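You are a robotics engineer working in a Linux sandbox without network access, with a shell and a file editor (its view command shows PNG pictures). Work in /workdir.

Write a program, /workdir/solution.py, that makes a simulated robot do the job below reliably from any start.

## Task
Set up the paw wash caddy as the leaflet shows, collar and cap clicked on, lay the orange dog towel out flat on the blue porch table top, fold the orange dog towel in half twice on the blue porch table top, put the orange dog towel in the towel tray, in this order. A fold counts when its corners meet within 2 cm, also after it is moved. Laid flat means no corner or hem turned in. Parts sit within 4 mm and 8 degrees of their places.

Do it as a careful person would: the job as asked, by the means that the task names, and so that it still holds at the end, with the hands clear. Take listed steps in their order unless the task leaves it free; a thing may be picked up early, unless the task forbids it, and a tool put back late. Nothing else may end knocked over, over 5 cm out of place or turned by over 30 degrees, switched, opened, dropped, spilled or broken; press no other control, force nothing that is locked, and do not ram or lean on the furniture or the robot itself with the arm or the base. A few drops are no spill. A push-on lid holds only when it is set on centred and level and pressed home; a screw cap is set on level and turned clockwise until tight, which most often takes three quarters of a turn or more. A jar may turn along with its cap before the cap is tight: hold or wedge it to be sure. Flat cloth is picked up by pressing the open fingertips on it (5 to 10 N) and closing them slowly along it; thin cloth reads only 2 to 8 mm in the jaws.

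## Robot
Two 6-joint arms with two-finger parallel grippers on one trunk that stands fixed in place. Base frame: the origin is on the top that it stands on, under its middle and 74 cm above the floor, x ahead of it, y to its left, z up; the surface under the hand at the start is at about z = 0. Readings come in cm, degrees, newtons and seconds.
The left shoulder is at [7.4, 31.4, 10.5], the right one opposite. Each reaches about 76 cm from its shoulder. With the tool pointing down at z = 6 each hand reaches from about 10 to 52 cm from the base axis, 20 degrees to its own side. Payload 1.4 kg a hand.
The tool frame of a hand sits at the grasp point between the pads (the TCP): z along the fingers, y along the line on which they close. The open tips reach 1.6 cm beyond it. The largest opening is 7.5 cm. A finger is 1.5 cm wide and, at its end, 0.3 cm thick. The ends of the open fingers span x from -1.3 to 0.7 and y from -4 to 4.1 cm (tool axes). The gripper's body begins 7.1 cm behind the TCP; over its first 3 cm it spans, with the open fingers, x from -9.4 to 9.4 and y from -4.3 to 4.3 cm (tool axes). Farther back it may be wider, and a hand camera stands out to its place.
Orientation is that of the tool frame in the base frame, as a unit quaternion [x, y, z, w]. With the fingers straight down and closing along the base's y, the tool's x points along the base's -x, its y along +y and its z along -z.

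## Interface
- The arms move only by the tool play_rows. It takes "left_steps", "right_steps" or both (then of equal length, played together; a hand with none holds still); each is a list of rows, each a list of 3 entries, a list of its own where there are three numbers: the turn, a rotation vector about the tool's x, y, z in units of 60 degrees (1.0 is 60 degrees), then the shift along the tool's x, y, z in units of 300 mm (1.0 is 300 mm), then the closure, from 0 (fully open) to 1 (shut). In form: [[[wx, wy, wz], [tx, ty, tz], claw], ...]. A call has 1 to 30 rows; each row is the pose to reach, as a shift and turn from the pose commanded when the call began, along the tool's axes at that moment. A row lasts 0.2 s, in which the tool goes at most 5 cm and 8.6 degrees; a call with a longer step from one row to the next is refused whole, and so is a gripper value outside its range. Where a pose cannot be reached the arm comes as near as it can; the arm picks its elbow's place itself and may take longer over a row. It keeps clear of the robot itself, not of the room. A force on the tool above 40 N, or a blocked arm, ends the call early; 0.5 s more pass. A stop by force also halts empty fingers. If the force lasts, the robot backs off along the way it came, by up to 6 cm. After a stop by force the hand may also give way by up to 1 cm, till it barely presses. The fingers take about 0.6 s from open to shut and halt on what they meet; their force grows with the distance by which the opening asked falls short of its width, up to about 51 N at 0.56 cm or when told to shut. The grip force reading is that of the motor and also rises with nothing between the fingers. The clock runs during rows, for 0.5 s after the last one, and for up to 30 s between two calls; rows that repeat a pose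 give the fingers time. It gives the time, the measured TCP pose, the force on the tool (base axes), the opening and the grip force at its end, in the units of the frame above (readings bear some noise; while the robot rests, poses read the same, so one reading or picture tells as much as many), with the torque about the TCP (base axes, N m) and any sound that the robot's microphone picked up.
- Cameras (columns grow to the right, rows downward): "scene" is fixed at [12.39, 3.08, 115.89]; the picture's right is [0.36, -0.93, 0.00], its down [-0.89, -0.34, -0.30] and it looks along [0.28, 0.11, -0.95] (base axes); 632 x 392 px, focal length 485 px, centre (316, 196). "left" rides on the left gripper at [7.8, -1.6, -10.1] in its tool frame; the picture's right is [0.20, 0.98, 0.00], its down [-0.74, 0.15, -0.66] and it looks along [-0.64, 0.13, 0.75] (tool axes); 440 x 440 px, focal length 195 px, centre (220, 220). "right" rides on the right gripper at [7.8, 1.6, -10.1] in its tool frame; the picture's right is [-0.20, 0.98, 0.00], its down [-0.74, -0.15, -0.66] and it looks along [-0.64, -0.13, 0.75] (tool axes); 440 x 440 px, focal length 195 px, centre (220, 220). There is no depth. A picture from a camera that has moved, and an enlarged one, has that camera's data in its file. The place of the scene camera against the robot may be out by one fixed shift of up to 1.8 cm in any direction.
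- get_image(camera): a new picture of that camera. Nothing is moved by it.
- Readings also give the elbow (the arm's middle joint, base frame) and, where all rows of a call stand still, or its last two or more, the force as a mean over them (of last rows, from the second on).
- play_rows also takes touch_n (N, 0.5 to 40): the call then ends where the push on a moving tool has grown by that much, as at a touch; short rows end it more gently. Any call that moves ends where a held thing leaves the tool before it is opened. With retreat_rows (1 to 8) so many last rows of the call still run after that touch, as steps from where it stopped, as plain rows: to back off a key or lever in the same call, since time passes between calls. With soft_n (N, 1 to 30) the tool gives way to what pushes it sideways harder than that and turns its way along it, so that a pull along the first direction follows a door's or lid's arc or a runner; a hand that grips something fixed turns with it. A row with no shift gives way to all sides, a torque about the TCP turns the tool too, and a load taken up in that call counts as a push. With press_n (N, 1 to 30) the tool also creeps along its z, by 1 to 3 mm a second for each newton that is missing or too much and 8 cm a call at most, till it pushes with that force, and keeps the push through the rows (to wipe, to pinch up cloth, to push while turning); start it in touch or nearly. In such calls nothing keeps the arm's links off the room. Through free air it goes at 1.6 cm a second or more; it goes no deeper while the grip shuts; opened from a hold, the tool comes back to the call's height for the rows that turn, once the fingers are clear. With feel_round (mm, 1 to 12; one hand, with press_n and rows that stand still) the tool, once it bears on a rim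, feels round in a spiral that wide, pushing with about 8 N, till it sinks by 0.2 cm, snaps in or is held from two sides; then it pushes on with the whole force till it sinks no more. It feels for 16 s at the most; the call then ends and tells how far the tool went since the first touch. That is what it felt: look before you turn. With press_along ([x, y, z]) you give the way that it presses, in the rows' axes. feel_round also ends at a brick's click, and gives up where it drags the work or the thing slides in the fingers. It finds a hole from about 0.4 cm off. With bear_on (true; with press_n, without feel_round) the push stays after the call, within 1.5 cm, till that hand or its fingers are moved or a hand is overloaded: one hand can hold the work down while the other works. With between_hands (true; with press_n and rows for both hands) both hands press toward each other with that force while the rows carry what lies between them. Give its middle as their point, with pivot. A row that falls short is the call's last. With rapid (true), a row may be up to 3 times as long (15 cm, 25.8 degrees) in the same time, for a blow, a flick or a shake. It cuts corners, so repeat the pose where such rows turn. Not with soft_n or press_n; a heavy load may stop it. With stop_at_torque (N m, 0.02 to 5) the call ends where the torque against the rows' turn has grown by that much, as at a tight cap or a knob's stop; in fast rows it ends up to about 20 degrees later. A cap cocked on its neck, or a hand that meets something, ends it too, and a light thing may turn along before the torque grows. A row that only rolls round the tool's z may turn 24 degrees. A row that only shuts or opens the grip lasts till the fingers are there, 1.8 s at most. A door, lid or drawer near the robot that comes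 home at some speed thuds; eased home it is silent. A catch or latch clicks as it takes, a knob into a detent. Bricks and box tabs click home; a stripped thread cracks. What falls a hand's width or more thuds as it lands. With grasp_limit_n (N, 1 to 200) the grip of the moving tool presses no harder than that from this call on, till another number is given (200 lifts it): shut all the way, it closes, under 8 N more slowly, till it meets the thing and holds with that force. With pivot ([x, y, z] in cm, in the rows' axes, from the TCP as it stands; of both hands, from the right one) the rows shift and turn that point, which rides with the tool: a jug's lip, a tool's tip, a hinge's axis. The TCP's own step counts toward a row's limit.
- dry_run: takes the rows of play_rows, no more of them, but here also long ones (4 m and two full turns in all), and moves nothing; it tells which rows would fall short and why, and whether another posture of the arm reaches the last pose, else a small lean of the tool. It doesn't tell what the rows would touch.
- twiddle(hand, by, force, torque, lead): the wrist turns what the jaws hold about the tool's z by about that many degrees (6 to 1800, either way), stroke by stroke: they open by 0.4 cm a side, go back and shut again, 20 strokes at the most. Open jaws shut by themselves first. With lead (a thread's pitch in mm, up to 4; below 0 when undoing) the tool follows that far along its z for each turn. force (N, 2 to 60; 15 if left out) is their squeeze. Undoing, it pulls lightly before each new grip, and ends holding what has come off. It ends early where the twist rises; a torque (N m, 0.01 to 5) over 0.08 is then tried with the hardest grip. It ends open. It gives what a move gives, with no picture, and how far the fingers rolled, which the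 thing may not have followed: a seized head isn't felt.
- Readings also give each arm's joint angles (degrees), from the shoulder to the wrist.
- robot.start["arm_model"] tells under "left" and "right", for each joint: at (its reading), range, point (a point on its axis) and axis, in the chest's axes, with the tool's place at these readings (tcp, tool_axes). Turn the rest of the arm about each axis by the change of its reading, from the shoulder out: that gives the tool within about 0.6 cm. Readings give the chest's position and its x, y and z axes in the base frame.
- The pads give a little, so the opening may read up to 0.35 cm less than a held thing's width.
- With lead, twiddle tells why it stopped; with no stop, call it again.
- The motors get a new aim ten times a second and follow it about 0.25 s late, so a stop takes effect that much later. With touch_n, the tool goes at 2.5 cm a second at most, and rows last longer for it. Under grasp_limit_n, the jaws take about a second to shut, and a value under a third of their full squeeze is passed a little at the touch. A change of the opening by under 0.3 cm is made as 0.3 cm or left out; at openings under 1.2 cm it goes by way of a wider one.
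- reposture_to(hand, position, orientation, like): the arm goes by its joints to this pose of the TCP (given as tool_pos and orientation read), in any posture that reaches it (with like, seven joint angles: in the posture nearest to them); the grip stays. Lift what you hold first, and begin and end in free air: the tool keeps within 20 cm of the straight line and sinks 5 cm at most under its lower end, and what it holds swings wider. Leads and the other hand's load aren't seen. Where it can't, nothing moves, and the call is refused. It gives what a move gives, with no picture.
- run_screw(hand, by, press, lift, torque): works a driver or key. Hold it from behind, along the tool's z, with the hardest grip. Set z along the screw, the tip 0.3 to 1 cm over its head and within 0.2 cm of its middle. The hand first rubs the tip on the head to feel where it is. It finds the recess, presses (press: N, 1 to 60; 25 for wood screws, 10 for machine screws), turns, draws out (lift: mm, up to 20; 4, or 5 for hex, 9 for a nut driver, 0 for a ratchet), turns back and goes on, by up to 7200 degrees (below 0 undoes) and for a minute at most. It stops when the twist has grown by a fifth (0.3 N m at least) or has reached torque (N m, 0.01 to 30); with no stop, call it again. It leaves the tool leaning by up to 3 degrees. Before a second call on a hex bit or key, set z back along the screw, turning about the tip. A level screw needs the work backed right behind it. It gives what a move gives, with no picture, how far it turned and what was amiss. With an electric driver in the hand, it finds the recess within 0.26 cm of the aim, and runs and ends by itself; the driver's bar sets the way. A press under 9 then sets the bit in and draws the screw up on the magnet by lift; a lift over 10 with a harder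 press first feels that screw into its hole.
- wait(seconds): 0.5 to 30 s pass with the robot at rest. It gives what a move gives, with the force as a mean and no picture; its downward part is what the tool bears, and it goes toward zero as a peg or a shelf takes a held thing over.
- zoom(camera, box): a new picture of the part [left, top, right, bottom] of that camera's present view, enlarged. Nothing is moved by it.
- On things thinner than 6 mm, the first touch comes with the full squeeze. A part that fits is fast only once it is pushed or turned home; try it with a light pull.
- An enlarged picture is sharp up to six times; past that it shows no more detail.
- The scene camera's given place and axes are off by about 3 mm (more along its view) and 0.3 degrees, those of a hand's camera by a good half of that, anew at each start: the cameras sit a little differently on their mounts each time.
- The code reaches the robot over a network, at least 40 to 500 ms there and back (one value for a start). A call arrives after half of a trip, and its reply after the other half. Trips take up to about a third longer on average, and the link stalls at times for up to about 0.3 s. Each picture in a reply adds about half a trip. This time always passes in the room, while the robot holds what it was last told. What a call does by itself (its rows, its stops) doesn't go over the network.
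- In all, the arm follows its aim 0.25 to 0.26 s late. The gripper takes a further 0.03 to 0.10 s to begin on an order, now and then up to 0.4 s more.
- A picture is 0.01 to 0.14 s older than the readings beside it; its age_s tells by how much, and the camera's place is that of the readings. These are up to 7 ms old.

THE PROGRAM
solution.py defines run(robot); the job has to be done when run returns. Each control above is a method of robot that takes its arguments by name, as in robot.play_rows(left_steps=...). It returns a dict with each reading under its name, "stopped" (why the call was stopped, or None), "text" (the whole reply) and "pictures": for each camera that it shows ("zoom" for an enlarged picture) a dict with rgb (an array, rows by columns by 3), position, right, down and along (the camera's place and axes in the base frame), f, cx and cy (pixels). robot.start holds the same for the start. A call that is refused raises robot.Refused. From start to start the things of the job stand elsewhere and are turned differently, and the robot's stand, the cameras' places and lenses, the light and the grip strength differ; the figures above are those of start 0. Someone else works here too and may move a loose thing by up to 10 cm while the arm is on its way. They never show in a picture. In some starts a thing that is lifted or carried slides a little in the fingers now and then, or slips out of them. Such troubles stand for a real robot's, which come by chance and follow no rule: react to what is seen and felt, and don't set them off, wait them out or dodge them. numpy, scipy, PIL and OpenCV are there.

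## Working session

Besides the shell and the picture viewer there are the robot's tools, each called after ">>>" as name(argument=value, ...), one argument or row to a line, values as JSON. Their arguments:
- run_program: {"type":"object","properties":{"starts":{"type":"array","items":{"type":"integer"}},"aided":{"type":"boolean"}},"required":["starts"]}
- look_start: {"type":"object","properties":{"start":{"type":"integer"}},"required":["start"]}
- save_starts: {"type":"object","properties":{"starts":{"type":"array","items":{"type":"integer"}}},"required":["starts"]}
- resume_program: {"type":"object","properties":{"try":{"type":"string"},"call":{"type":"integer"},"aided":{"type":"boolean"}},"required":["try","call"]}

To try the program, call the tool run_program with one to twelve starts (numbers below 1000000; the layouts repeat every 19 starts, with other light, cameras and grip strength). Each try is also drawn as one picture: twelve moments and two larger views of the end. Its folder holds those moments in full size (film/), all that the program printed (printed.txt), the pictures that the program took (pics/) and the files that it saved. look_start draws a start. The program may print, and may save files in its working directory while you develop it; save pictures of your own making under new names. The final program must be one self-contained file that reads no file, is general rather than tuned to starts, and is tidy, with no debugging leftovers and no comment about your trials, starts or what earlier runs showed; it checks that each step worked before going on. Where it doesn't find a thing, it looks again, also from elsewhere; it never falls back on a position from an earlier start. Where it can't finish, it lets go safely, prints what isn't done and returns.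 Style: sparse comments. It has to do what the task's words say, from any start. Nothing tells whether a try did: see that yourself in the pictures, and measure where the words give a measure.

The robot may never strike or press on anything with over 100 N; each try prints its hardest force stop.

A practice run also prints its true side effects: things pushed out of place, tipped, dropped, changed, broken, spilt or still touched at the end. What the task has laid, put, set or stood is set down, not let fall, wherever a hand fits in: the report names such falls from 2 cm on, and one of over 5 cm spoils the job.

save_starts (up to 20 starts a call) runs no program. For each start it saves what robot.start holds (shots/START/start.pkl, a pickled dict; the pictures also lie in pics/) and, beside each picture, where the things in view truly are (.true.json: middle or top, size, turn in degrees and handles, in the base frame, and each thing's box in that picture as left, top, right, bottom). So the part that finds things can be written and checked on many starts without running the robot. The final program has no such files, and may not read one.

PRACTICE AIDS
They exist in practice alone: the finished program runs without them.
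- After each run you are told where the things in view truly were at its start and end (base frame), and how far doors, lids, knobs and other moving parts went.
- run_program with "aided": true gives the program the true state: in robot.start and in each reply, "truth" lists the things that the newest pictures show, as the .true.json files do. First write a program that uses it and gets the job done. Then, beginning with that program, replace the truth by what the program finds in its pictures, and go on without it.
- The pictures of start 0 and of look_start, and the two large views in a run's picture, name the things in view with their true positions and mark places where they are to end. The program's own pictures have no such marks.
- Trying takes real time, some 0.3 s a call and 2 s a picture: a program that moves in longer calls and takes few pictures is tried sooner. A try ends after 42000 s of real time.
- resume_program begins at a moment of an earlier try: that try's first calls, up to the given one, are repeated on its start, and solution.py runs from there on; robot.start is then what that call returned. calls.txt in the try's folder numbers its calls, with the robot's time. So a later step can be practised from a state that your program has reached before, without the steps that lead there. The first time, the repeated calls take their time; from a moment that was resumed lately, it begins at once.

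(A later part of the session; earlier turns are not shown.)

>>> run_program(
  starts=[124,129,132,133,134,135,136,137,138,139,140,141],
  aided=true,
)

```text
start 124: the program ran to its end; ended at 2132 s after 980 calls; force stops 0; side effects: none; picture: runs/137_start124/film.png
truly, at the start (base frame, cm): paw washer middle [32.6, 27.6, 4.1], turned -110.0 degrees; paw soap middle [30.5, 18.6, 5.0], turned -151.0 degrees; paw balm stick middle [43.9, 9.7, 3.8], turned 4.0 degrees; mud brush middle [23.3, 20.6, 3.5], turned 19.0 degrees; bristle liner middle [31.7, 37.0, 4.5], turned 178.0 degrees; splash collar middle [43.8, 45.5, 1.4], turned -131.0 degrees; balm cap middle [28.9, 42.9, 1.1], turned -38.0 degrees; orange dog towel middle [46.2, 2.2, 2.3], its own corners [[49.8, 0.7, 0.3], [54.5, 10.8, 0.3], [49.2, 4.8, 5.5], [42.4, -12.4, 0.3]], 25% lying open; blue porch table top top [57.5, 0.0, 0.0], turned -180.0 degrees; tray top [40.0, -35.0, 0.4], turned -90.0 degrees; towel tray middle [40.0, -35.0, 1.5], turned -90.0 degrees; paw wash caddy middle [50.0, 29.5, 1.5], turned -90.0 degrees; leaflet middle [74.1, 32.7, 13.3], turned -99.0 degrees
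truly, at the end (base frame, cm): paw washer middle [53.3, 33.0, 4.6], turned -94.0 degrees; paw soap middle [54.4, 25.3, 5.5], turned -152.0 degrees; paw balm stick middle [46.2, 25.1, 4.3], turned 84.0 degrees; mud brush middle [45.7, 32.9, 4.0], turned 20.0 degrees; bristle liner middle [53.2, 33.0, 5.4], turned 169.0 degrees; splash collar middle [53.3, 33.0, 8.9], turned -149.0 degrees; balm cap middle [46.2, 25.1, 7.5], turned -74.0 degrees; orange dog towel middle [40.6, -1.7, 0.9], its own corners [[50.3, 16.5, 0.3], [25.4, 15.5, 0.3], [36.0, -3.7, 1.3], [50.4, -21.3, 0.5]], 67% lying open; blue porch table top top [57.5, 0.0, 0.0], turned -180.0 degrees; tray top [40.0, -35.0, 0.4], turned -90.0 degrees; paw wash caddy middle [50.2, 29.5, 1.5], turned -90.0 degrees; towel tray middle [40.0, -35.0, 1.5], turned -90.0 degrees; leaflet middle [74.1, 32.7, 13.3], turned -99.0 degrees
Fitting the liner goes on after this: the left hand cannot reach [55. 34. 19.]

start 129: the program ran to its end; ended at 1945 s after 977 calls; force stops 0; side effects: none; picture: runs/137_start129/film.png
truly, at the start (base frame, cm): paw washer middle [45.7, 15.4, 4.1], turned -65.0 degrees; paw soap middle [27.4, 25.9, 5.0], turned -28.0 degrees; paw balm stick middle [31.8, 35.3, 3.8], turned -84.0 degrees; mud brush middle [36.7, 50.0, 3.5], turned -19.0 degrees; bristle liner middle [37.2, 35.2, 4.5], turned -96.0 degrees; splash collar middle [27.7, 50.8, 1.4], turned 16.0 degrees; balm cap middle [33.3, 18.8, 1.1], turned 70.0 degrees; orange dog towel middle [45.4, -6.2, 2.0], its own corners [[48.1, -9.2, 0.3], [58.0, -3.4, 0.3], [50.1, -19.7, 0.3], [29.3, -14.8, 0.5]], 38% lying open; blue porch table top top [57.5, 0.0, 0.0], turned -180.0 degrees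; tray top [40.0, -35.0, 0.4], turned -90.0 degrees; towel tray middle [40.0, -35.0, 1.5], turned -90.0 degrees; paw wash caddy middle [50.0, 29.5, 1.5], turned -90.0 degrees
truly, at the end (base frame, cm): paw washer middle [53.4, 33.0, 4.6], turned -32.0 degrees; paw soap middle [54.4, 25.4, 5.5], turned -54.0 degrees; paw balm stick middle [46.2, 25.3, 4.3], turned -98.0 degrees; mud brush middle [45.6, 32.8, 4.0], turned -48.0 degrees; bristle liner middle [53.5, 33.0, 5.4], turned -98.0 degrees; splash collar middle [53.4, 33.0, 8.9], turned -53.0 degrees; balm cap middle [46.2, 25.3, 7.5], turned 86.0 degrees; orange dog towel middle [41.4, -34.3, 2.0], its own corners [[31.7, -40.7, 0.7], [42.8, -34.2, 1.1], [30.7, -41.5, 1.9], [30.0, -41.0, 0.7]], 27% lying open; blue porch table top top [57.5, 0.0, 0.0], turned -180.0 degrees; tray top [40.0, -35.0, 0.4], turned -90.0 degrees; towel tray middle [40.0, -35.0, 1.5], turned -90.0 degrees; paw wash caddy middle [50.3, 29.5, 1.5], turned -89.0 degrees
Spreading the towel goes on after this: the fingers missed the towel
Spreading the towel goes on after this: the towel slipped out of the fingers

start 132: the program ran to its end; ended at 1752 s after 946 calls; force stops 0; side effects: none; picture: runs/137_start132/film.png
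truly, at the start (base frame, cm): paw washer middle [35.3, 30.5, 4.1], turned 83.0 degrees; paw soap middle [47.7, 14.7, 5.0], turned 70.0 degrees; paw balm stick middle [26.7, 29.4, 3.8], turned -65.0 degrees; mud brush middle [46.9, 46.0, 3.5], turned 24.0 degrees; bristle liner middle [29.7, 8.1, 4.5], turned -111.0 degrees; splash collar middle [33.4, 39.4, 1.4], turned 160.0 degrees; balm cap middle [25.5, 42.9, 1.1], turned -122.0 degrees; orange dog towel middle [45.2, -5.7, 2.3], its own corners [[49.9, -9.0, 0.3], [58.1, -1.7, 0.3], [49.7, -7.5, 5.8], [30.0, -17.0, 0.5]], 26% lying open; tray top [40.0, -35.0, 0.4], turned -90.0 degrees; towel tray middle [40.0, -35.0, 1.5], turned -90.0 degrees; paw wash caddy middle [50.0, 29.5, 1.5], turned -90.0 degrees
truly, at the end (base frame, cm): paw washer middle [53.3, 32.9, 4.6], turned 78.0 degrees; paw soap middle [54.2, 25.3, 5.5], turned 84.0 degrees; paw balm stick middle [46.2, 25.1, 4.3], turned -101.0 degrees; mud brush middle [45.5, 32.8, 4.0], turned 7.0 degrees; bristle liner middle [53.1, 32.9, 5.4], turned -65.0 degrees; splash collar middle [53.3, 32.9, 8.9], turned 143.0 degrees; balm cap middle [46.2, 25.1, 7.5], turned -174.0 degrees; orange dog towel middle [30.9, 4.7, 1.2], its own corners [[40.5, 16.9, 0.3], [36.8, 10.8, 1.1], [27.3, -17.1, 0.5], [44.5, -5.2, 0.3]], 44% lying open; blue porch table top top [57.5, 0.0, 0.0], turned -180.0 degrees; tray top [40.0, -35.0, 0.4], turned -90.0 degrees; towel tray middle [40.0, -35.0, 1.5], turned -90.0 degrees; paw wash caddy middle [50.1, 29.5, 1.5], turned -90.0 degrees
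Spreading the towel goes on after this: the fingers missed the towel

start 133: the program ran to its end; ended at 3846 s after 2602 calls; force stops 0; side effects: none; picture: runs/137_start133/film.png
truly, at the start (base frame, cm): paw washer middle [33.2, 16.3, 4.1], turned -171.0 degrees; paw soap middle [40.1, 14.3, 5.0], turned -91.0 degrees; paw balm stick middle [25.1, 26.0, 3.8], turned -87.0 degrees; mud brush middle [35.9, 61.5, 3.5], turned -83.0 degrees; bristle liner middle [35.2, 34.5, 4.5], turned 108.0 degrees; splash collar middle [41.6, 52.7, 1.4], turned 80.0 degrees; balm cap middle [37.3, 44.9, 1.1], turned -124.0 degrees; orange dog towel middle [43.2, -6.3, 2.2], its own corners [[46.9, -9.4, 0.3], [55.0, -4.7, 0.3], [47.7, -6.1, 3.4], [32.2, -20.8, 0.3]], 28% lying open; blue porch table top top [57.5, 0.0, 0.0], turned -180.0 degrees; tray top [40.0, -35.0, 0.4], turned -90.0 degrees; towel tray middle [40.0, -35.0, 1.5], turned -90.0 degrees; paw wash caddy middle [50.0, 29.5, 1.5], turned -90.0 degrees
truly, at the end (base frame, cm): paw washer middle [53.1, 32.8, 4.6], turned -140.0 degrees; paw soap middle [54.1, 25.2, 5.5], turned -72.0 degrees; paw balm stick middle [46.0, 25.1, 4.3], turned -112.0 degrees; mud brush middle [45.4, 32.8, 4.0], turned -127.0 degrees; bristle liner middle [53.0, 32.8, 5.4], turned 103.0 degrees; splash collar middle [53.1, 32.8, 8.9], turned 51.0 degrees; balm cap middle [46.0, 25.1, 7.5], turned -156.0 degrees; orange dog towel middle [42.7, -3.1, 0.3], its own corners [[29.3, 16.7, 0.3], [54.8, 18.1, 0.8], [52.8, -21.5, 0.3], [30.9, -24.5, 0.6]], 96% lying open; blue porch table top top [57.5, 0.0, 0.0], turned -180.0 degrees; tray top [40.0, -35.0, 0.4], turned -90.0 degrees; towel tray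 middle [40.0, -35.0, 1.5], turned -90.0 degrees; paw wash caddy middle [50.0, 29.5, 1.5], turned -90.0 degrees
 is not in view
Spreading the towel goes on after this: the table top is not in view
Spreading the towel goes on after this: the table top is not in view
Spreading the towel goes on after this: the table top is not in view
Spreading the towel goes on after this: the table top is not in view
Spreading the towel goes on after this: the table top is not in view
Spreading the towel goes on after this: the table top is not in view
Spreading the towel goes on after this: the table top is not in view
Spreading the towel goes on after this: the table top is not in view
Spreading the towel goes on after this: the table top is not in view
Spreading the towel goes on after this: the table top is not in view
Spreading the towel goes on after this: the table top is not in view
Spreading the towel goes on after this: the table top is not in view
Spreading the towel goes on after this: the table top is not in view
Spreading the towel goes on after this: the table top is not in view
Spreading the towel goes on after this: the table top is not in view
Spreading the towel goes on after this: the table top is not in view
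Spreading the towel goes on after this: the table top is not in view
Spreading the towel goes on after this: the table top is not in view
Spreading the towel goes on after this: the table top is not in view
Spreading the towel goes on after this: the table top is not in view
Spreading the towel goes on after this: the table top is not in view
Spreading the towel goes on after this: the table top is not in view
Spreading the towel goes on after this: the table top is not in view
Spreading the towel goes on after this: the table top is not in view
Spreading the towel goes on after this: the table top is not in view
Spreading the towel goes on after this: the table top is not in view
Spreading the towel goes on after this: the table top is not in view
Spreading the towel goes on after this: the table top is not in view
Spreading the towel goes on after this: the table top is not in view
Spreading the towel goes on after this: the table top is not in view
Spreading the towel goes on after this: the table top is not in view
Spreading the towel goes on after this: the table top is not in view
Spreading the towel goes on after this: the table top is not in view
Spreading the towel goes on after this: the table top is not in view
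Spreading the towel goes on after this: the table top is not in view
Spreading the towel goes on after this: the table top is not in view

start 134: the program ran to its end; ended at 1971 s after 995 calls; force stops 0; side effects: none; picture: runs/137_start134/film.png
truly, at the start (base frame, cm): paw washer middle [35.4, 25.7, 4.1], turned -41.0 degrees; paw soap middle [37.3, 17.8, 5.0], turned -82.0 degrees; paw balm stick middle [24.9, 28.3, 3.8], turned 156.0 degrees; mud brush middle [42.4, 42.4, 3.5], turned 105.0 degrees; bristle liner middle [32.1, 35.5, 4.5], turned -106.0 degrees; splash collar middle [28.6, 49.1, 1.4], turned -148.0 degrees; balm cap middle [42.7, 52.8, 1.1], turned -133.0 degrees; orange dog towel middle [42.1, -5.3, 2.3], its own corners [[46.0, -7.9, 0.3], [51.5, 2.0, 0.3], [47.5, -4.9, 6.5], [37.0, -19.8, 0.5]], 25% lying open; blue porch table top top [57.5, 0.0, 0.0], turned -180.0 degrees; tray top [40.0, -35.0, 0.4], turned -90.0 degrees; towel tray middle [40.0, -35.0, 1.5], turned -90.0 degrees; paw wash caddy middle [50.0, 29.5, 1.5], turned -90.0 degrees
truly, at the end (base frame, cm): paw washer middle [53.3, 32.7, 4.6], turned 11.0 degrees; paw soap middle [54.2, 25.3, 5.5], turned -68.0 degrees; paw balm stick middle [46.2, 25.1, 4.3], turned 115.0 degrees; mud brush middle [45.5, 32.8, 4.0], turned 90.0 degrees; bristle liner middle [53.4, 32.7, 5.4], turned -114.0 degrees; splash collar middle [53.3, 32.7, 8.9], turned 175.0 degrees; balm cap middle [46.2, 25.1, 7.5], turned -172.0 degrees; orange dog towel middle [43.1, -2.8, 1.6], its own corners [[31.1, -4.6, 0.6], [56.8, -14.2, 0.3], [37.3, -1.3, 1.0], [28.5, -13.1, 0.3]], 39% lying open; blue porch table top top [57.5, 0.0, 0.0], turned -180.0 degrees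; tray top [40.0, -35.0, 0.4], turned -90.0 degrees; paw wash caddy middle [50.1, 29.5, 1.5], turned -90.0 degrees; towel tray middle [40.0, -35.0, 1.5], turned -90.0 degrees; leaflet middle [72.4, 24.0, 13.3], turned -96.0 degrees
Spreading the towel goes on after this: the fingers missed the towel
Folding the towel goes on after this: the fingers missed the hem
Spreading the towel goes on after this: the towel slipped out of the fingers

start 135: the program ran to its end; ended at 1778 s after 1001 calls; force stops 0; side effects: none; picture: runs/137_start135/film.png
truly, at the start (base frame, cm): paw washer middle [25.9, 12.1, 4.1], turned 2.0 degrees; paw soap middle [31.5, 32.7, 5.0], turned 131.0 degrees; paw balm stick middle [37.3, 16.5, 3.8], turned 30.0 degrees; mud brush middle [45.9, 17.1, 3.5], turned 145.0 degrees; bristle liner middle [24.3, 31.6, 4.5], turned 85.0 degrees; splash collar middle [53.5, 45.2, 1.4], turned 125.0 degrees; balm cap middle [40.5, 58.3, 1.1], turned -74.0 degrees; orange dog towel middle [39.3, -4.0, 2.3], its own corners [[42.2, -6.6, 0.4], [51.3, -1.4, 0.3], [44.8, -5.9, 2.0], [25.8, -17.2, 1.2]], 27% lying open; blue porch table top top [57.5, 0.0, 0.0], turned -180.0 degrees; tray top [40.0, -35.0, 0.4], turned -90.0 degrees; towel tray middle [40.0, -35.0, 1.5], turned -90.0 degrees; paw wash caddy middle [50.0, 29.5, 1.5], turned -90.0 degrees
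truly, at the end (base frame, cm): paw washer middle [53.4, 32.9, 4.6], turned 44.0 degrees; paw soap middle [54.3, 25.4, 5.5], turned 109.0 degrees; paw balm stick middle [46.3, 25.3, 4.3], turned 47.0 degrees; mud brush middle [45.5, 33.0, 4.0], turned 167.0 degrees; bristle liner middle [53.3, 32.9, 5.4], turned 39.0 degrees; splash collar middle [53.4, 32.9, 8.9], turned 110.0 degrees; balm cap middle [46.3, 25.3, 7.5], turned -120.0 degrees; orange dog towel middle [30.1, -3.4, 1.0], its own corners [[46.7, 10.7, 0.7], [30.7, 18.1, 1.1], [29.0, -21.4, 1.6], [26.7, -21.7, 1.9]], 52% lying open; blue porch table top top [57.5, 0.0, 0.0], turned -180.0 degrees; tray top [40.0, -35.0, 0.4], turned -90.0 degrees; towel tray middle [40.0, -35.0, 1.5], turned -90.0 degrees; paw wash caddy middle [50.2, 29.5, 1.5], turned -90.0 degrees
Spreading the towel goes on after this: the fingers missed the towel
Spreading the towel goes on after this: the towel slipped out of the fingers

start 136: the program ran to its end; ended at 1884 s after 879 calls; force stops 0; side effects: none; picture: runs/137_start136/film.png
truly, at the start (base frame, cm): paw washer middle [35.2, 34.6, 4.1], turned 52.0 degrees; paw soap middle [30.8, 25.4, 5.0], turned -177.0 degrees; paw balm stick middle [34.9, 18.6, 3.8], turned -42.0 degrees; mud brush middle [26.9, 38.0, 3.5], turned 85.0 degrees; bristle liner middle [37.3, 10.0, 4.5], turned -123.0 degrees; splash collar middle [43.3, 43.8, 1.4], turned 8.0 degrees; balm cap middle [27.6, 30.7, 1.1], turned -114.0 degrees; orange dog towel middle [45.0, -1.4, 2.2], its own corners [[47.9, -4.6, 0.3], [57.4, 1.2, 0.3], [49.7, -1.9, 4.3], [31.8, -15.3, 1.2]], 28% lying open; blue porch table top top [57.5, 0.0, 0.0], turned -180.0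 degrees; tray top [40.0, -35.0, 0.4], turned -90.0 degrees; towel tray middle [40.0, -35.0, 1.5], turned -90.0 degrees; paw wash caddy middle [50.0, 29.5, 1.5], turned -90.0 degrees; leaflet middle [74.1, 29.0, 13.3], turned -87.0 degrees
truly, at the end (base frame, cm): paw washer middle [53.1, 32.9, 4.6], turned 47.0 degrees; paw soap middle [54.1, 25.2, 5.5], turned 178.0 degrees; paw balm stick middle [45.9, 25.0, 4.3], turned -26.0 degrees; mud brush middle [45.4, 32.8, 4.0], turned 38.0 degrees; bristle liner middle [53.1, 33.0, 5.4], turned -89.0 degrees; splash collar middle [53.1, 32.9, 8.9], turned -3.0 degrees; balm cap middle [45.9, 25.0, 7.5], turned -143.0 degrees; orange dog towel middle [39.8, -1.5, 0.3], its own corners [[52.6, 18.9, 0.3], [28.0, 19.4, 0.8], [26.4, -21.8, 0.4], [53.3, -22.1, 0.3]], 97% lying open; blue porch table top top [57.5, 0.0, 0.0], turned -180.0 degrees; tray top [40.0, -35.0, 0.4], turned -90.0 degrees; paw wash caddy middle [50.0, 29.5, 1.5], turned -90.0 degrees; towel tray middle [40.0, -35.0, 1.5], turned -90.0 degrees; leaflet middle [74.1, 29.0, 13.3], turned -87.0 degrees
Spreading the towel goes on after this: the fingers missed the towel

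start 137: the program ran to its end; ended at 1748 s after 904 calls; force stops 0; side effects: none; picture: runs/137_start137/film.png
truly, at the start (base frame, cm): paw washer middle [32.0, 25.2, 4.1], turned -89.0 degrees; paw soap middle [32.0, 7.6, 5.0], turned -179.0 degrees; paw balm stick middle [43.2, 9.4, 3.8], turned -41.0 degrees; mud brush middle [32.2, 38.1, 3.5], turned -168.0 degrees; bristle liner middle [34.8, 32.0, 4.5], turned 176.0 degrees; splash collar middle [45.3, 48.6, 1.4], turned -81.0 degrees; balm cap middle [38.2, 41.3, 1.1], turned 52.0 degrees; orange dog towel middle [47.0, 2.2, 2.3], its own corners [[51.4, -0.2, 0.3], [57.6, 9.7, 0.3], [50.7, 2.9, 4.2], [37.4, -12.6, 2.9]], 27% lying open; blue porch table top top [57.5, 0.0, 0.0], turned -180.0 degrees; tray top [40.0, -35.0, 0.4], turned -90.0 degrees; towel tray middle [40.0, -35.0, 1.5], turned -90.0 degrees; paw wash caddy middle [50.0, 29.5, 1.5], turned -90.0 degrees; leaflet middle [72.4, 21.9, 13.3], turned -89.0 degrees
truly, at the end (base frame, cm): paw washer middle [53.2, 32.9, 4.6], turned -123.0 degrees; paw soap middle [54.3, 25.2, 5.5], turned -144.0 degrees; paw balm stick middle [46.1, 25.0, 4.3], turned 27.0 degrees; mud brush middle [45.3, 32.8, 4.0], turned 178.0 degrees; splash collar middle [53.2, 32.9, 8.9], turned -103.0 degrees; balm cap middle [46.1, 25.0, 7.5], turned 26.0 degrees; orange dog towel middle [43.9, 0.2, 1.0], its own corners [[46.7, 7.6, 0.3], [50.7, 20.2, 0.3], [49.2, -16.0, 0.3], [33.7, -12.4, 0.4]], 54% lying open; blue porch table top top [57.5, 0.0, 0.0], turned -180.0 degrees; tray top [40.0, -35.0, 0.4], turned -90.0 degrees; paw wash caddy middle [50.1, 29.5, 1.5], turned -89.0 degrees; leaflet middle [72.4, 21.9, 13.3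], turned -89.0 degrees; towel tray middle [40.0, -35.0, 1.5], turned -90.0 degrees

start 138: the program ran to its end; ended at 1754 s after 921 calls; force stops 0; side effects: none; picture: runs/137_start138/film.png
truly, at the start (base frame, cm): paw washer middle [45.1, 16.4, 4.1], turned 170.0 degrees; paw soap middle [25.8, 9.4, 5.0], turned -90.0 degrees; paw balm stick middle [34.1, 25.6, 3.8], turned -173.0 degrees; mud brush middle [22.5, 56.5, 3.5], turned 172.0 degrees; bristle liner middle [36.5, 13.9, 4.5], turned 174.0 degrees; splash collar middle [41.2, 45.6, 1.4], turned -108.0 degrees; balm cap middle [27.9, 33.3, 1.1], turned 99.0 degrees; orange dog towel middle [41.3, 0.7, 2.2], its own corners [[44.5, -2.1, 0.6], [53.6, 2.4, 0.3], [45.4, -0.1, 3.0], [29.4, -13.2, 1.2]], 28% lying open; blue porch table top top [52.5, 0.0, 0.0], turned -180.0 degrees; tray top [35.0, -35.0, 0.4], turned -90.0 degrees; paw wash caddy middle [45.0, 29.5, 1.5], turned -90.0 degrees; towel tray middle [35.0, -35.0, 1.5], turned -90.0 degrees; leaflet middle [69.8, 22.8, 13.3], turned -75.0 degrees
truly, at the end (base frame, cm): paw washer middle [48.1, 32.8, 4.6], turned -161.0 degrees; paw soap middle [48.8, 25.3, 5.5], turned -51.0 degrees; paw balm stick middle [41.0, 25.2, 4.3], turned 174.0 degrees; mud brush middle [40.1, 32.7, 4.0], turned 118.0 degrees; bristle liner middle [48.0, 32.7, 5.4], turned -159.0 degrees; splash collar middle [48.1, 32.8, 8.9], turned -128.0 degrees; balm cap middle [41.0, 25.2, 7.5], turned 63.0 degrees; orange dog towel middle [33.0, 2.6, 0.6], its own corners [[24.0, -20.0, 1.8], [49.6, -13.6, 0.3], [36.9, 23.7, 3.9], [37.1, 16.5, 0.8]], 75% lying open; blue porch table top top [52.5, 0.0, 0.0], turned -180.0 degrees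; tray top [35.0, -35.1, 0.4], turned -90.0 degrees; towel tray middle [35.0, -35.1, 1.5], turned -90.0 degrees; paw wash caddy middle [45.0, 29.5, 1.5], turned -90.0 degrees; leaflet middle [69.8, 22.8, 13.3], turned -75.0 degrees
Spreading the towel goes on after this: the towel slipped out of the fingers

start 139: the program ran to its end; ended at 1879 s after 1050 calls; force stops 0; side effects: none; picture: runs/137_start139/film.png
truly, at the start (base frame, cm): paw washer middle [28.8, 6.8, 4.1], turned 82.0 degrees; paw soap middle [32.3, 22.9, 5.0], turned -176.0 degrees; paw balm stick middle [28.1, 36.0, 3.8], turned -41.0 degrees; mud brush middle [37.9, 56.8, 3.5], turned 138.0 degrees; bristle liner middle [44.8, 17.1, 4.5], turned 93.0 degrees; splash collar middle [31.0, 44.6, 1.4], turned -93.0 degrees; balm cap middle [44.1, 45.2, 1.1], turned 156.0 degrees; orange dog towel middle [43.7, -0.2, 2.2], its own corners [[48.7, -1.5, 0.3], [53.8, 6.9, 0.3], [49.3, 1.4, 2.0], [39.4, -17.4, 0.4]], 28% lying open; blue porch table top top [57.5, 0.0, 0.0], turned -180.0 degrees; tray top [40.0, -35.0, 0.4], turned -90.0 degrees; towel tray middle [40.0, -35.0, 1.5], turned -90.0 degrees; paw wash caddy middle [50.0, 29.5, 1.5], turned -90.0 degrees
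truly, at the end (base frame, cm): paw washer middle [53.1, 32.9, 4.6], turned 134.0 degrees; paw soap middle [54.2, 25.4, 5.5], turned -168.0 degrees; paw balm stick middle [46.0, 25.1, 4.3], turned -76.0 degrees; mud brush middle [45.4, 32.9, 4.0], turned 104.0 degrees; bristle liner middle [53.0, 32.9, 5.4], turned 109.0 degrees; splash collar middle [53.1, 32.9, 8.9], turned -120.0 degrees; balm cap middle [46.0, 25.1, 7.5], turned 128.0 degrees; orange dog towel middle [42.0, -34.1, 1.8], its own corners [[32.0, -40.4, 1.1], [31.8, -40.9, 1.6], [32.4, -36.1, 0.7], [32.8, -39.5, 0.7]], 27% lying open; blue porch table top top [57.5, 0.0, 0.0], turned -180.0 degrees; tray top [40.0, -35.0, 0.4], turned -90.0 degrees; towel tray middle [40.0, -35.0, 1.5], turned -90.0 degrees; paw wash caddy middle [50.0, 29.5, 1.5], turned -90.0 degrees
Spreading the towel goes on after this: the towel slipped out of the fingers

start 140: the program ran to its end; ended at 1779 s after 958 calls; force stops 0; side effects: none; picture: runs/137_start140/film.png
truly, at the start (base frame, cm): paw washer middle [37.5, 13.5, 4.1], turned -61.0 degrees; paw soap middle [29.3, 29.3, 5.0], turned -107.0 degrees; paw balm stick middle [23.2, 35.7, 3.8], turned -153.0 degrees; mud brush middle [51.0, 46.2, 3.5], turned 173.0 degrees; bristle liner middle [29.8, 17.1, 4.5], turned -91.0 degrees; splash collar middle [29.0, 43.2, 1.4], turned 119.0 degrees; balm cap middle [36.3, 27.1, 1.1], turned 67.0 degrees; orange dog towel middle [39.3, 2.3, 2.3], its own corners [[41.1, -0.6, 0.3], [51.2, 4.8, 0.3], [43.4, 2.4, 4.2], [28.6, -11.6, 1.8]], 26% lying open; blue porch table top top [57.5, 0.0, 0.0], turned -180.0 degrees; tray top [40.0, -35.0, 0.4], turned -90.0 degrees; towel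 tray middle [40.0, -35.0, 1.5], turned -90.0 degrees; paw wash caddy middle [50.0, 29.5, 1.5], turned -90.0 degrees
truly, at the end (base frame, cm): paw washer middle [53.4, 32.9, 4.6], turned 16.0 degrees; paw soap middle [54.5, 25.3, 5.5], turned -130.0 degrees; paw balm stick middle [46.3, 25.1, 4.3], turned 155.0 degrees; mud brush middle [45.6, 32.7, 4.0], turned 158.0 degrees; bristle liner middle [53.4, 32.9, 5.4], turned -39.0 degrees; splash collar middle [53.4, 32.9, 8.9], turned 104.0 degrees; balm cap middle [46.3, 25.1, 7.5], turned 67.0 degrees; orange dog towel middle [40.2, -1.9, 0.3], its own corners [[28.1, 19.4, 0.5], [54.5, 17.6, 0.7], [53.2, -22.5, 0.3], [26.8, -22.3, 0.3]], 97% lying open; blue porch table top top [57.5, 0.0, 0.0], turned -180.0 degrees; tray top [40.0, -35.0, 0.4], turned -90.0 degrees; paw wash caddy middle [50.3, 29.5, 1.5], turned -89.0 degrees; towel tray middle [40.0, -35.0, 1.5], turned -90.0 degrees; leaflet middle [79.6, 19.1, 13.3], turned -80.0 degrees

start 141: the program ran to its end; ended at 1751 s after 946 calls; force stops 0; side effects: none; picture: runs/137_start141/film.png
truly, at the start (base frame, cm): paw washer middle [29.6, 36.6, 4.1], turned 116.0 degrees; paw soap middle [26.7, 13.5, 5.0], turned -80.0 degrees; paw balm stick middle [53.1, 17.7, 3.8], turned 39.0 degrees; mud brush middle [54.9, 43.9, 3.5], turned 88.0 degrees; bristle liner middle [32.2, 25.1, 4.5], turned 146.0 degrees; splash collar middle [46.8, 47.0, 1.4], turned -30.0 degrees; balm cap middle [34.8, 51.2, 1.1], turned 0.0 degrees; orange dog towel middle [40.7, -4.8, 2.3], its own corners [[45.6, -6.3, 0.3], [50.5, 3.1, 0.3], [45.6, -3.2, 4.6], [35.5, -21.3, 1.9]], 26% lying open; blue porch table top top [57.5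, 0.0, 0.0], turned -180.0 degrees; tray top [40.0, -35.0, 0.4], turned -90.0 degrees; towel tray middle [40.0, -35.0, 1.5], turned -90.0 degrees; paw wash caddy middle [50.0, 29.5, 1.5], turned -90.0 degrees
truly, at the end (base frame, cm): paw washer middle [53.1, 32.8, 4.6], turned 93.0 degrees; paw soap middle [54.0, 25.3, 5.5], turned -56.0 degrees; paw balm stick middle [45.9, 25.3, 4.3], turned 98.0 degrees; mud brush middle [45.4, 32.9, 4.0], turned 76.0 degrees; bristle liner middle [53.0, 32.9, 5.4], turned 150.0 degrees; splash collar middle [53.1, 32.8, 8.9], turned -19.0 degrees; balm cap middle [45.9, 25.3, 7.5], turned -44.0 degrees; orange dog towel middle [44.0, 0.2, 0.9], its own corners [[27.6, 7.6, 0.3], [45.0, 14.7, 0.3], [56.0, -17.4, 0.3], [50.8, -18.0, 0.3]], 59% lying open; blue porch table top top [57.5, 0.0, 0.0], turned -180.0 degrees; tray top [40.0, -35.0, 0.4], turned -90.0 degrees; paw wash caddy middle [49.9, 29.5, 1.5], turned -90.0 degrees; towel tray middle [40.0, -35.0, 1.5], turned -90.0 degrees; leaflet middle [78.8, 17.4, 13.3], turned -85.0 degrees
Spreading the towel goes on after this: the towel slipped out of the fingers
```

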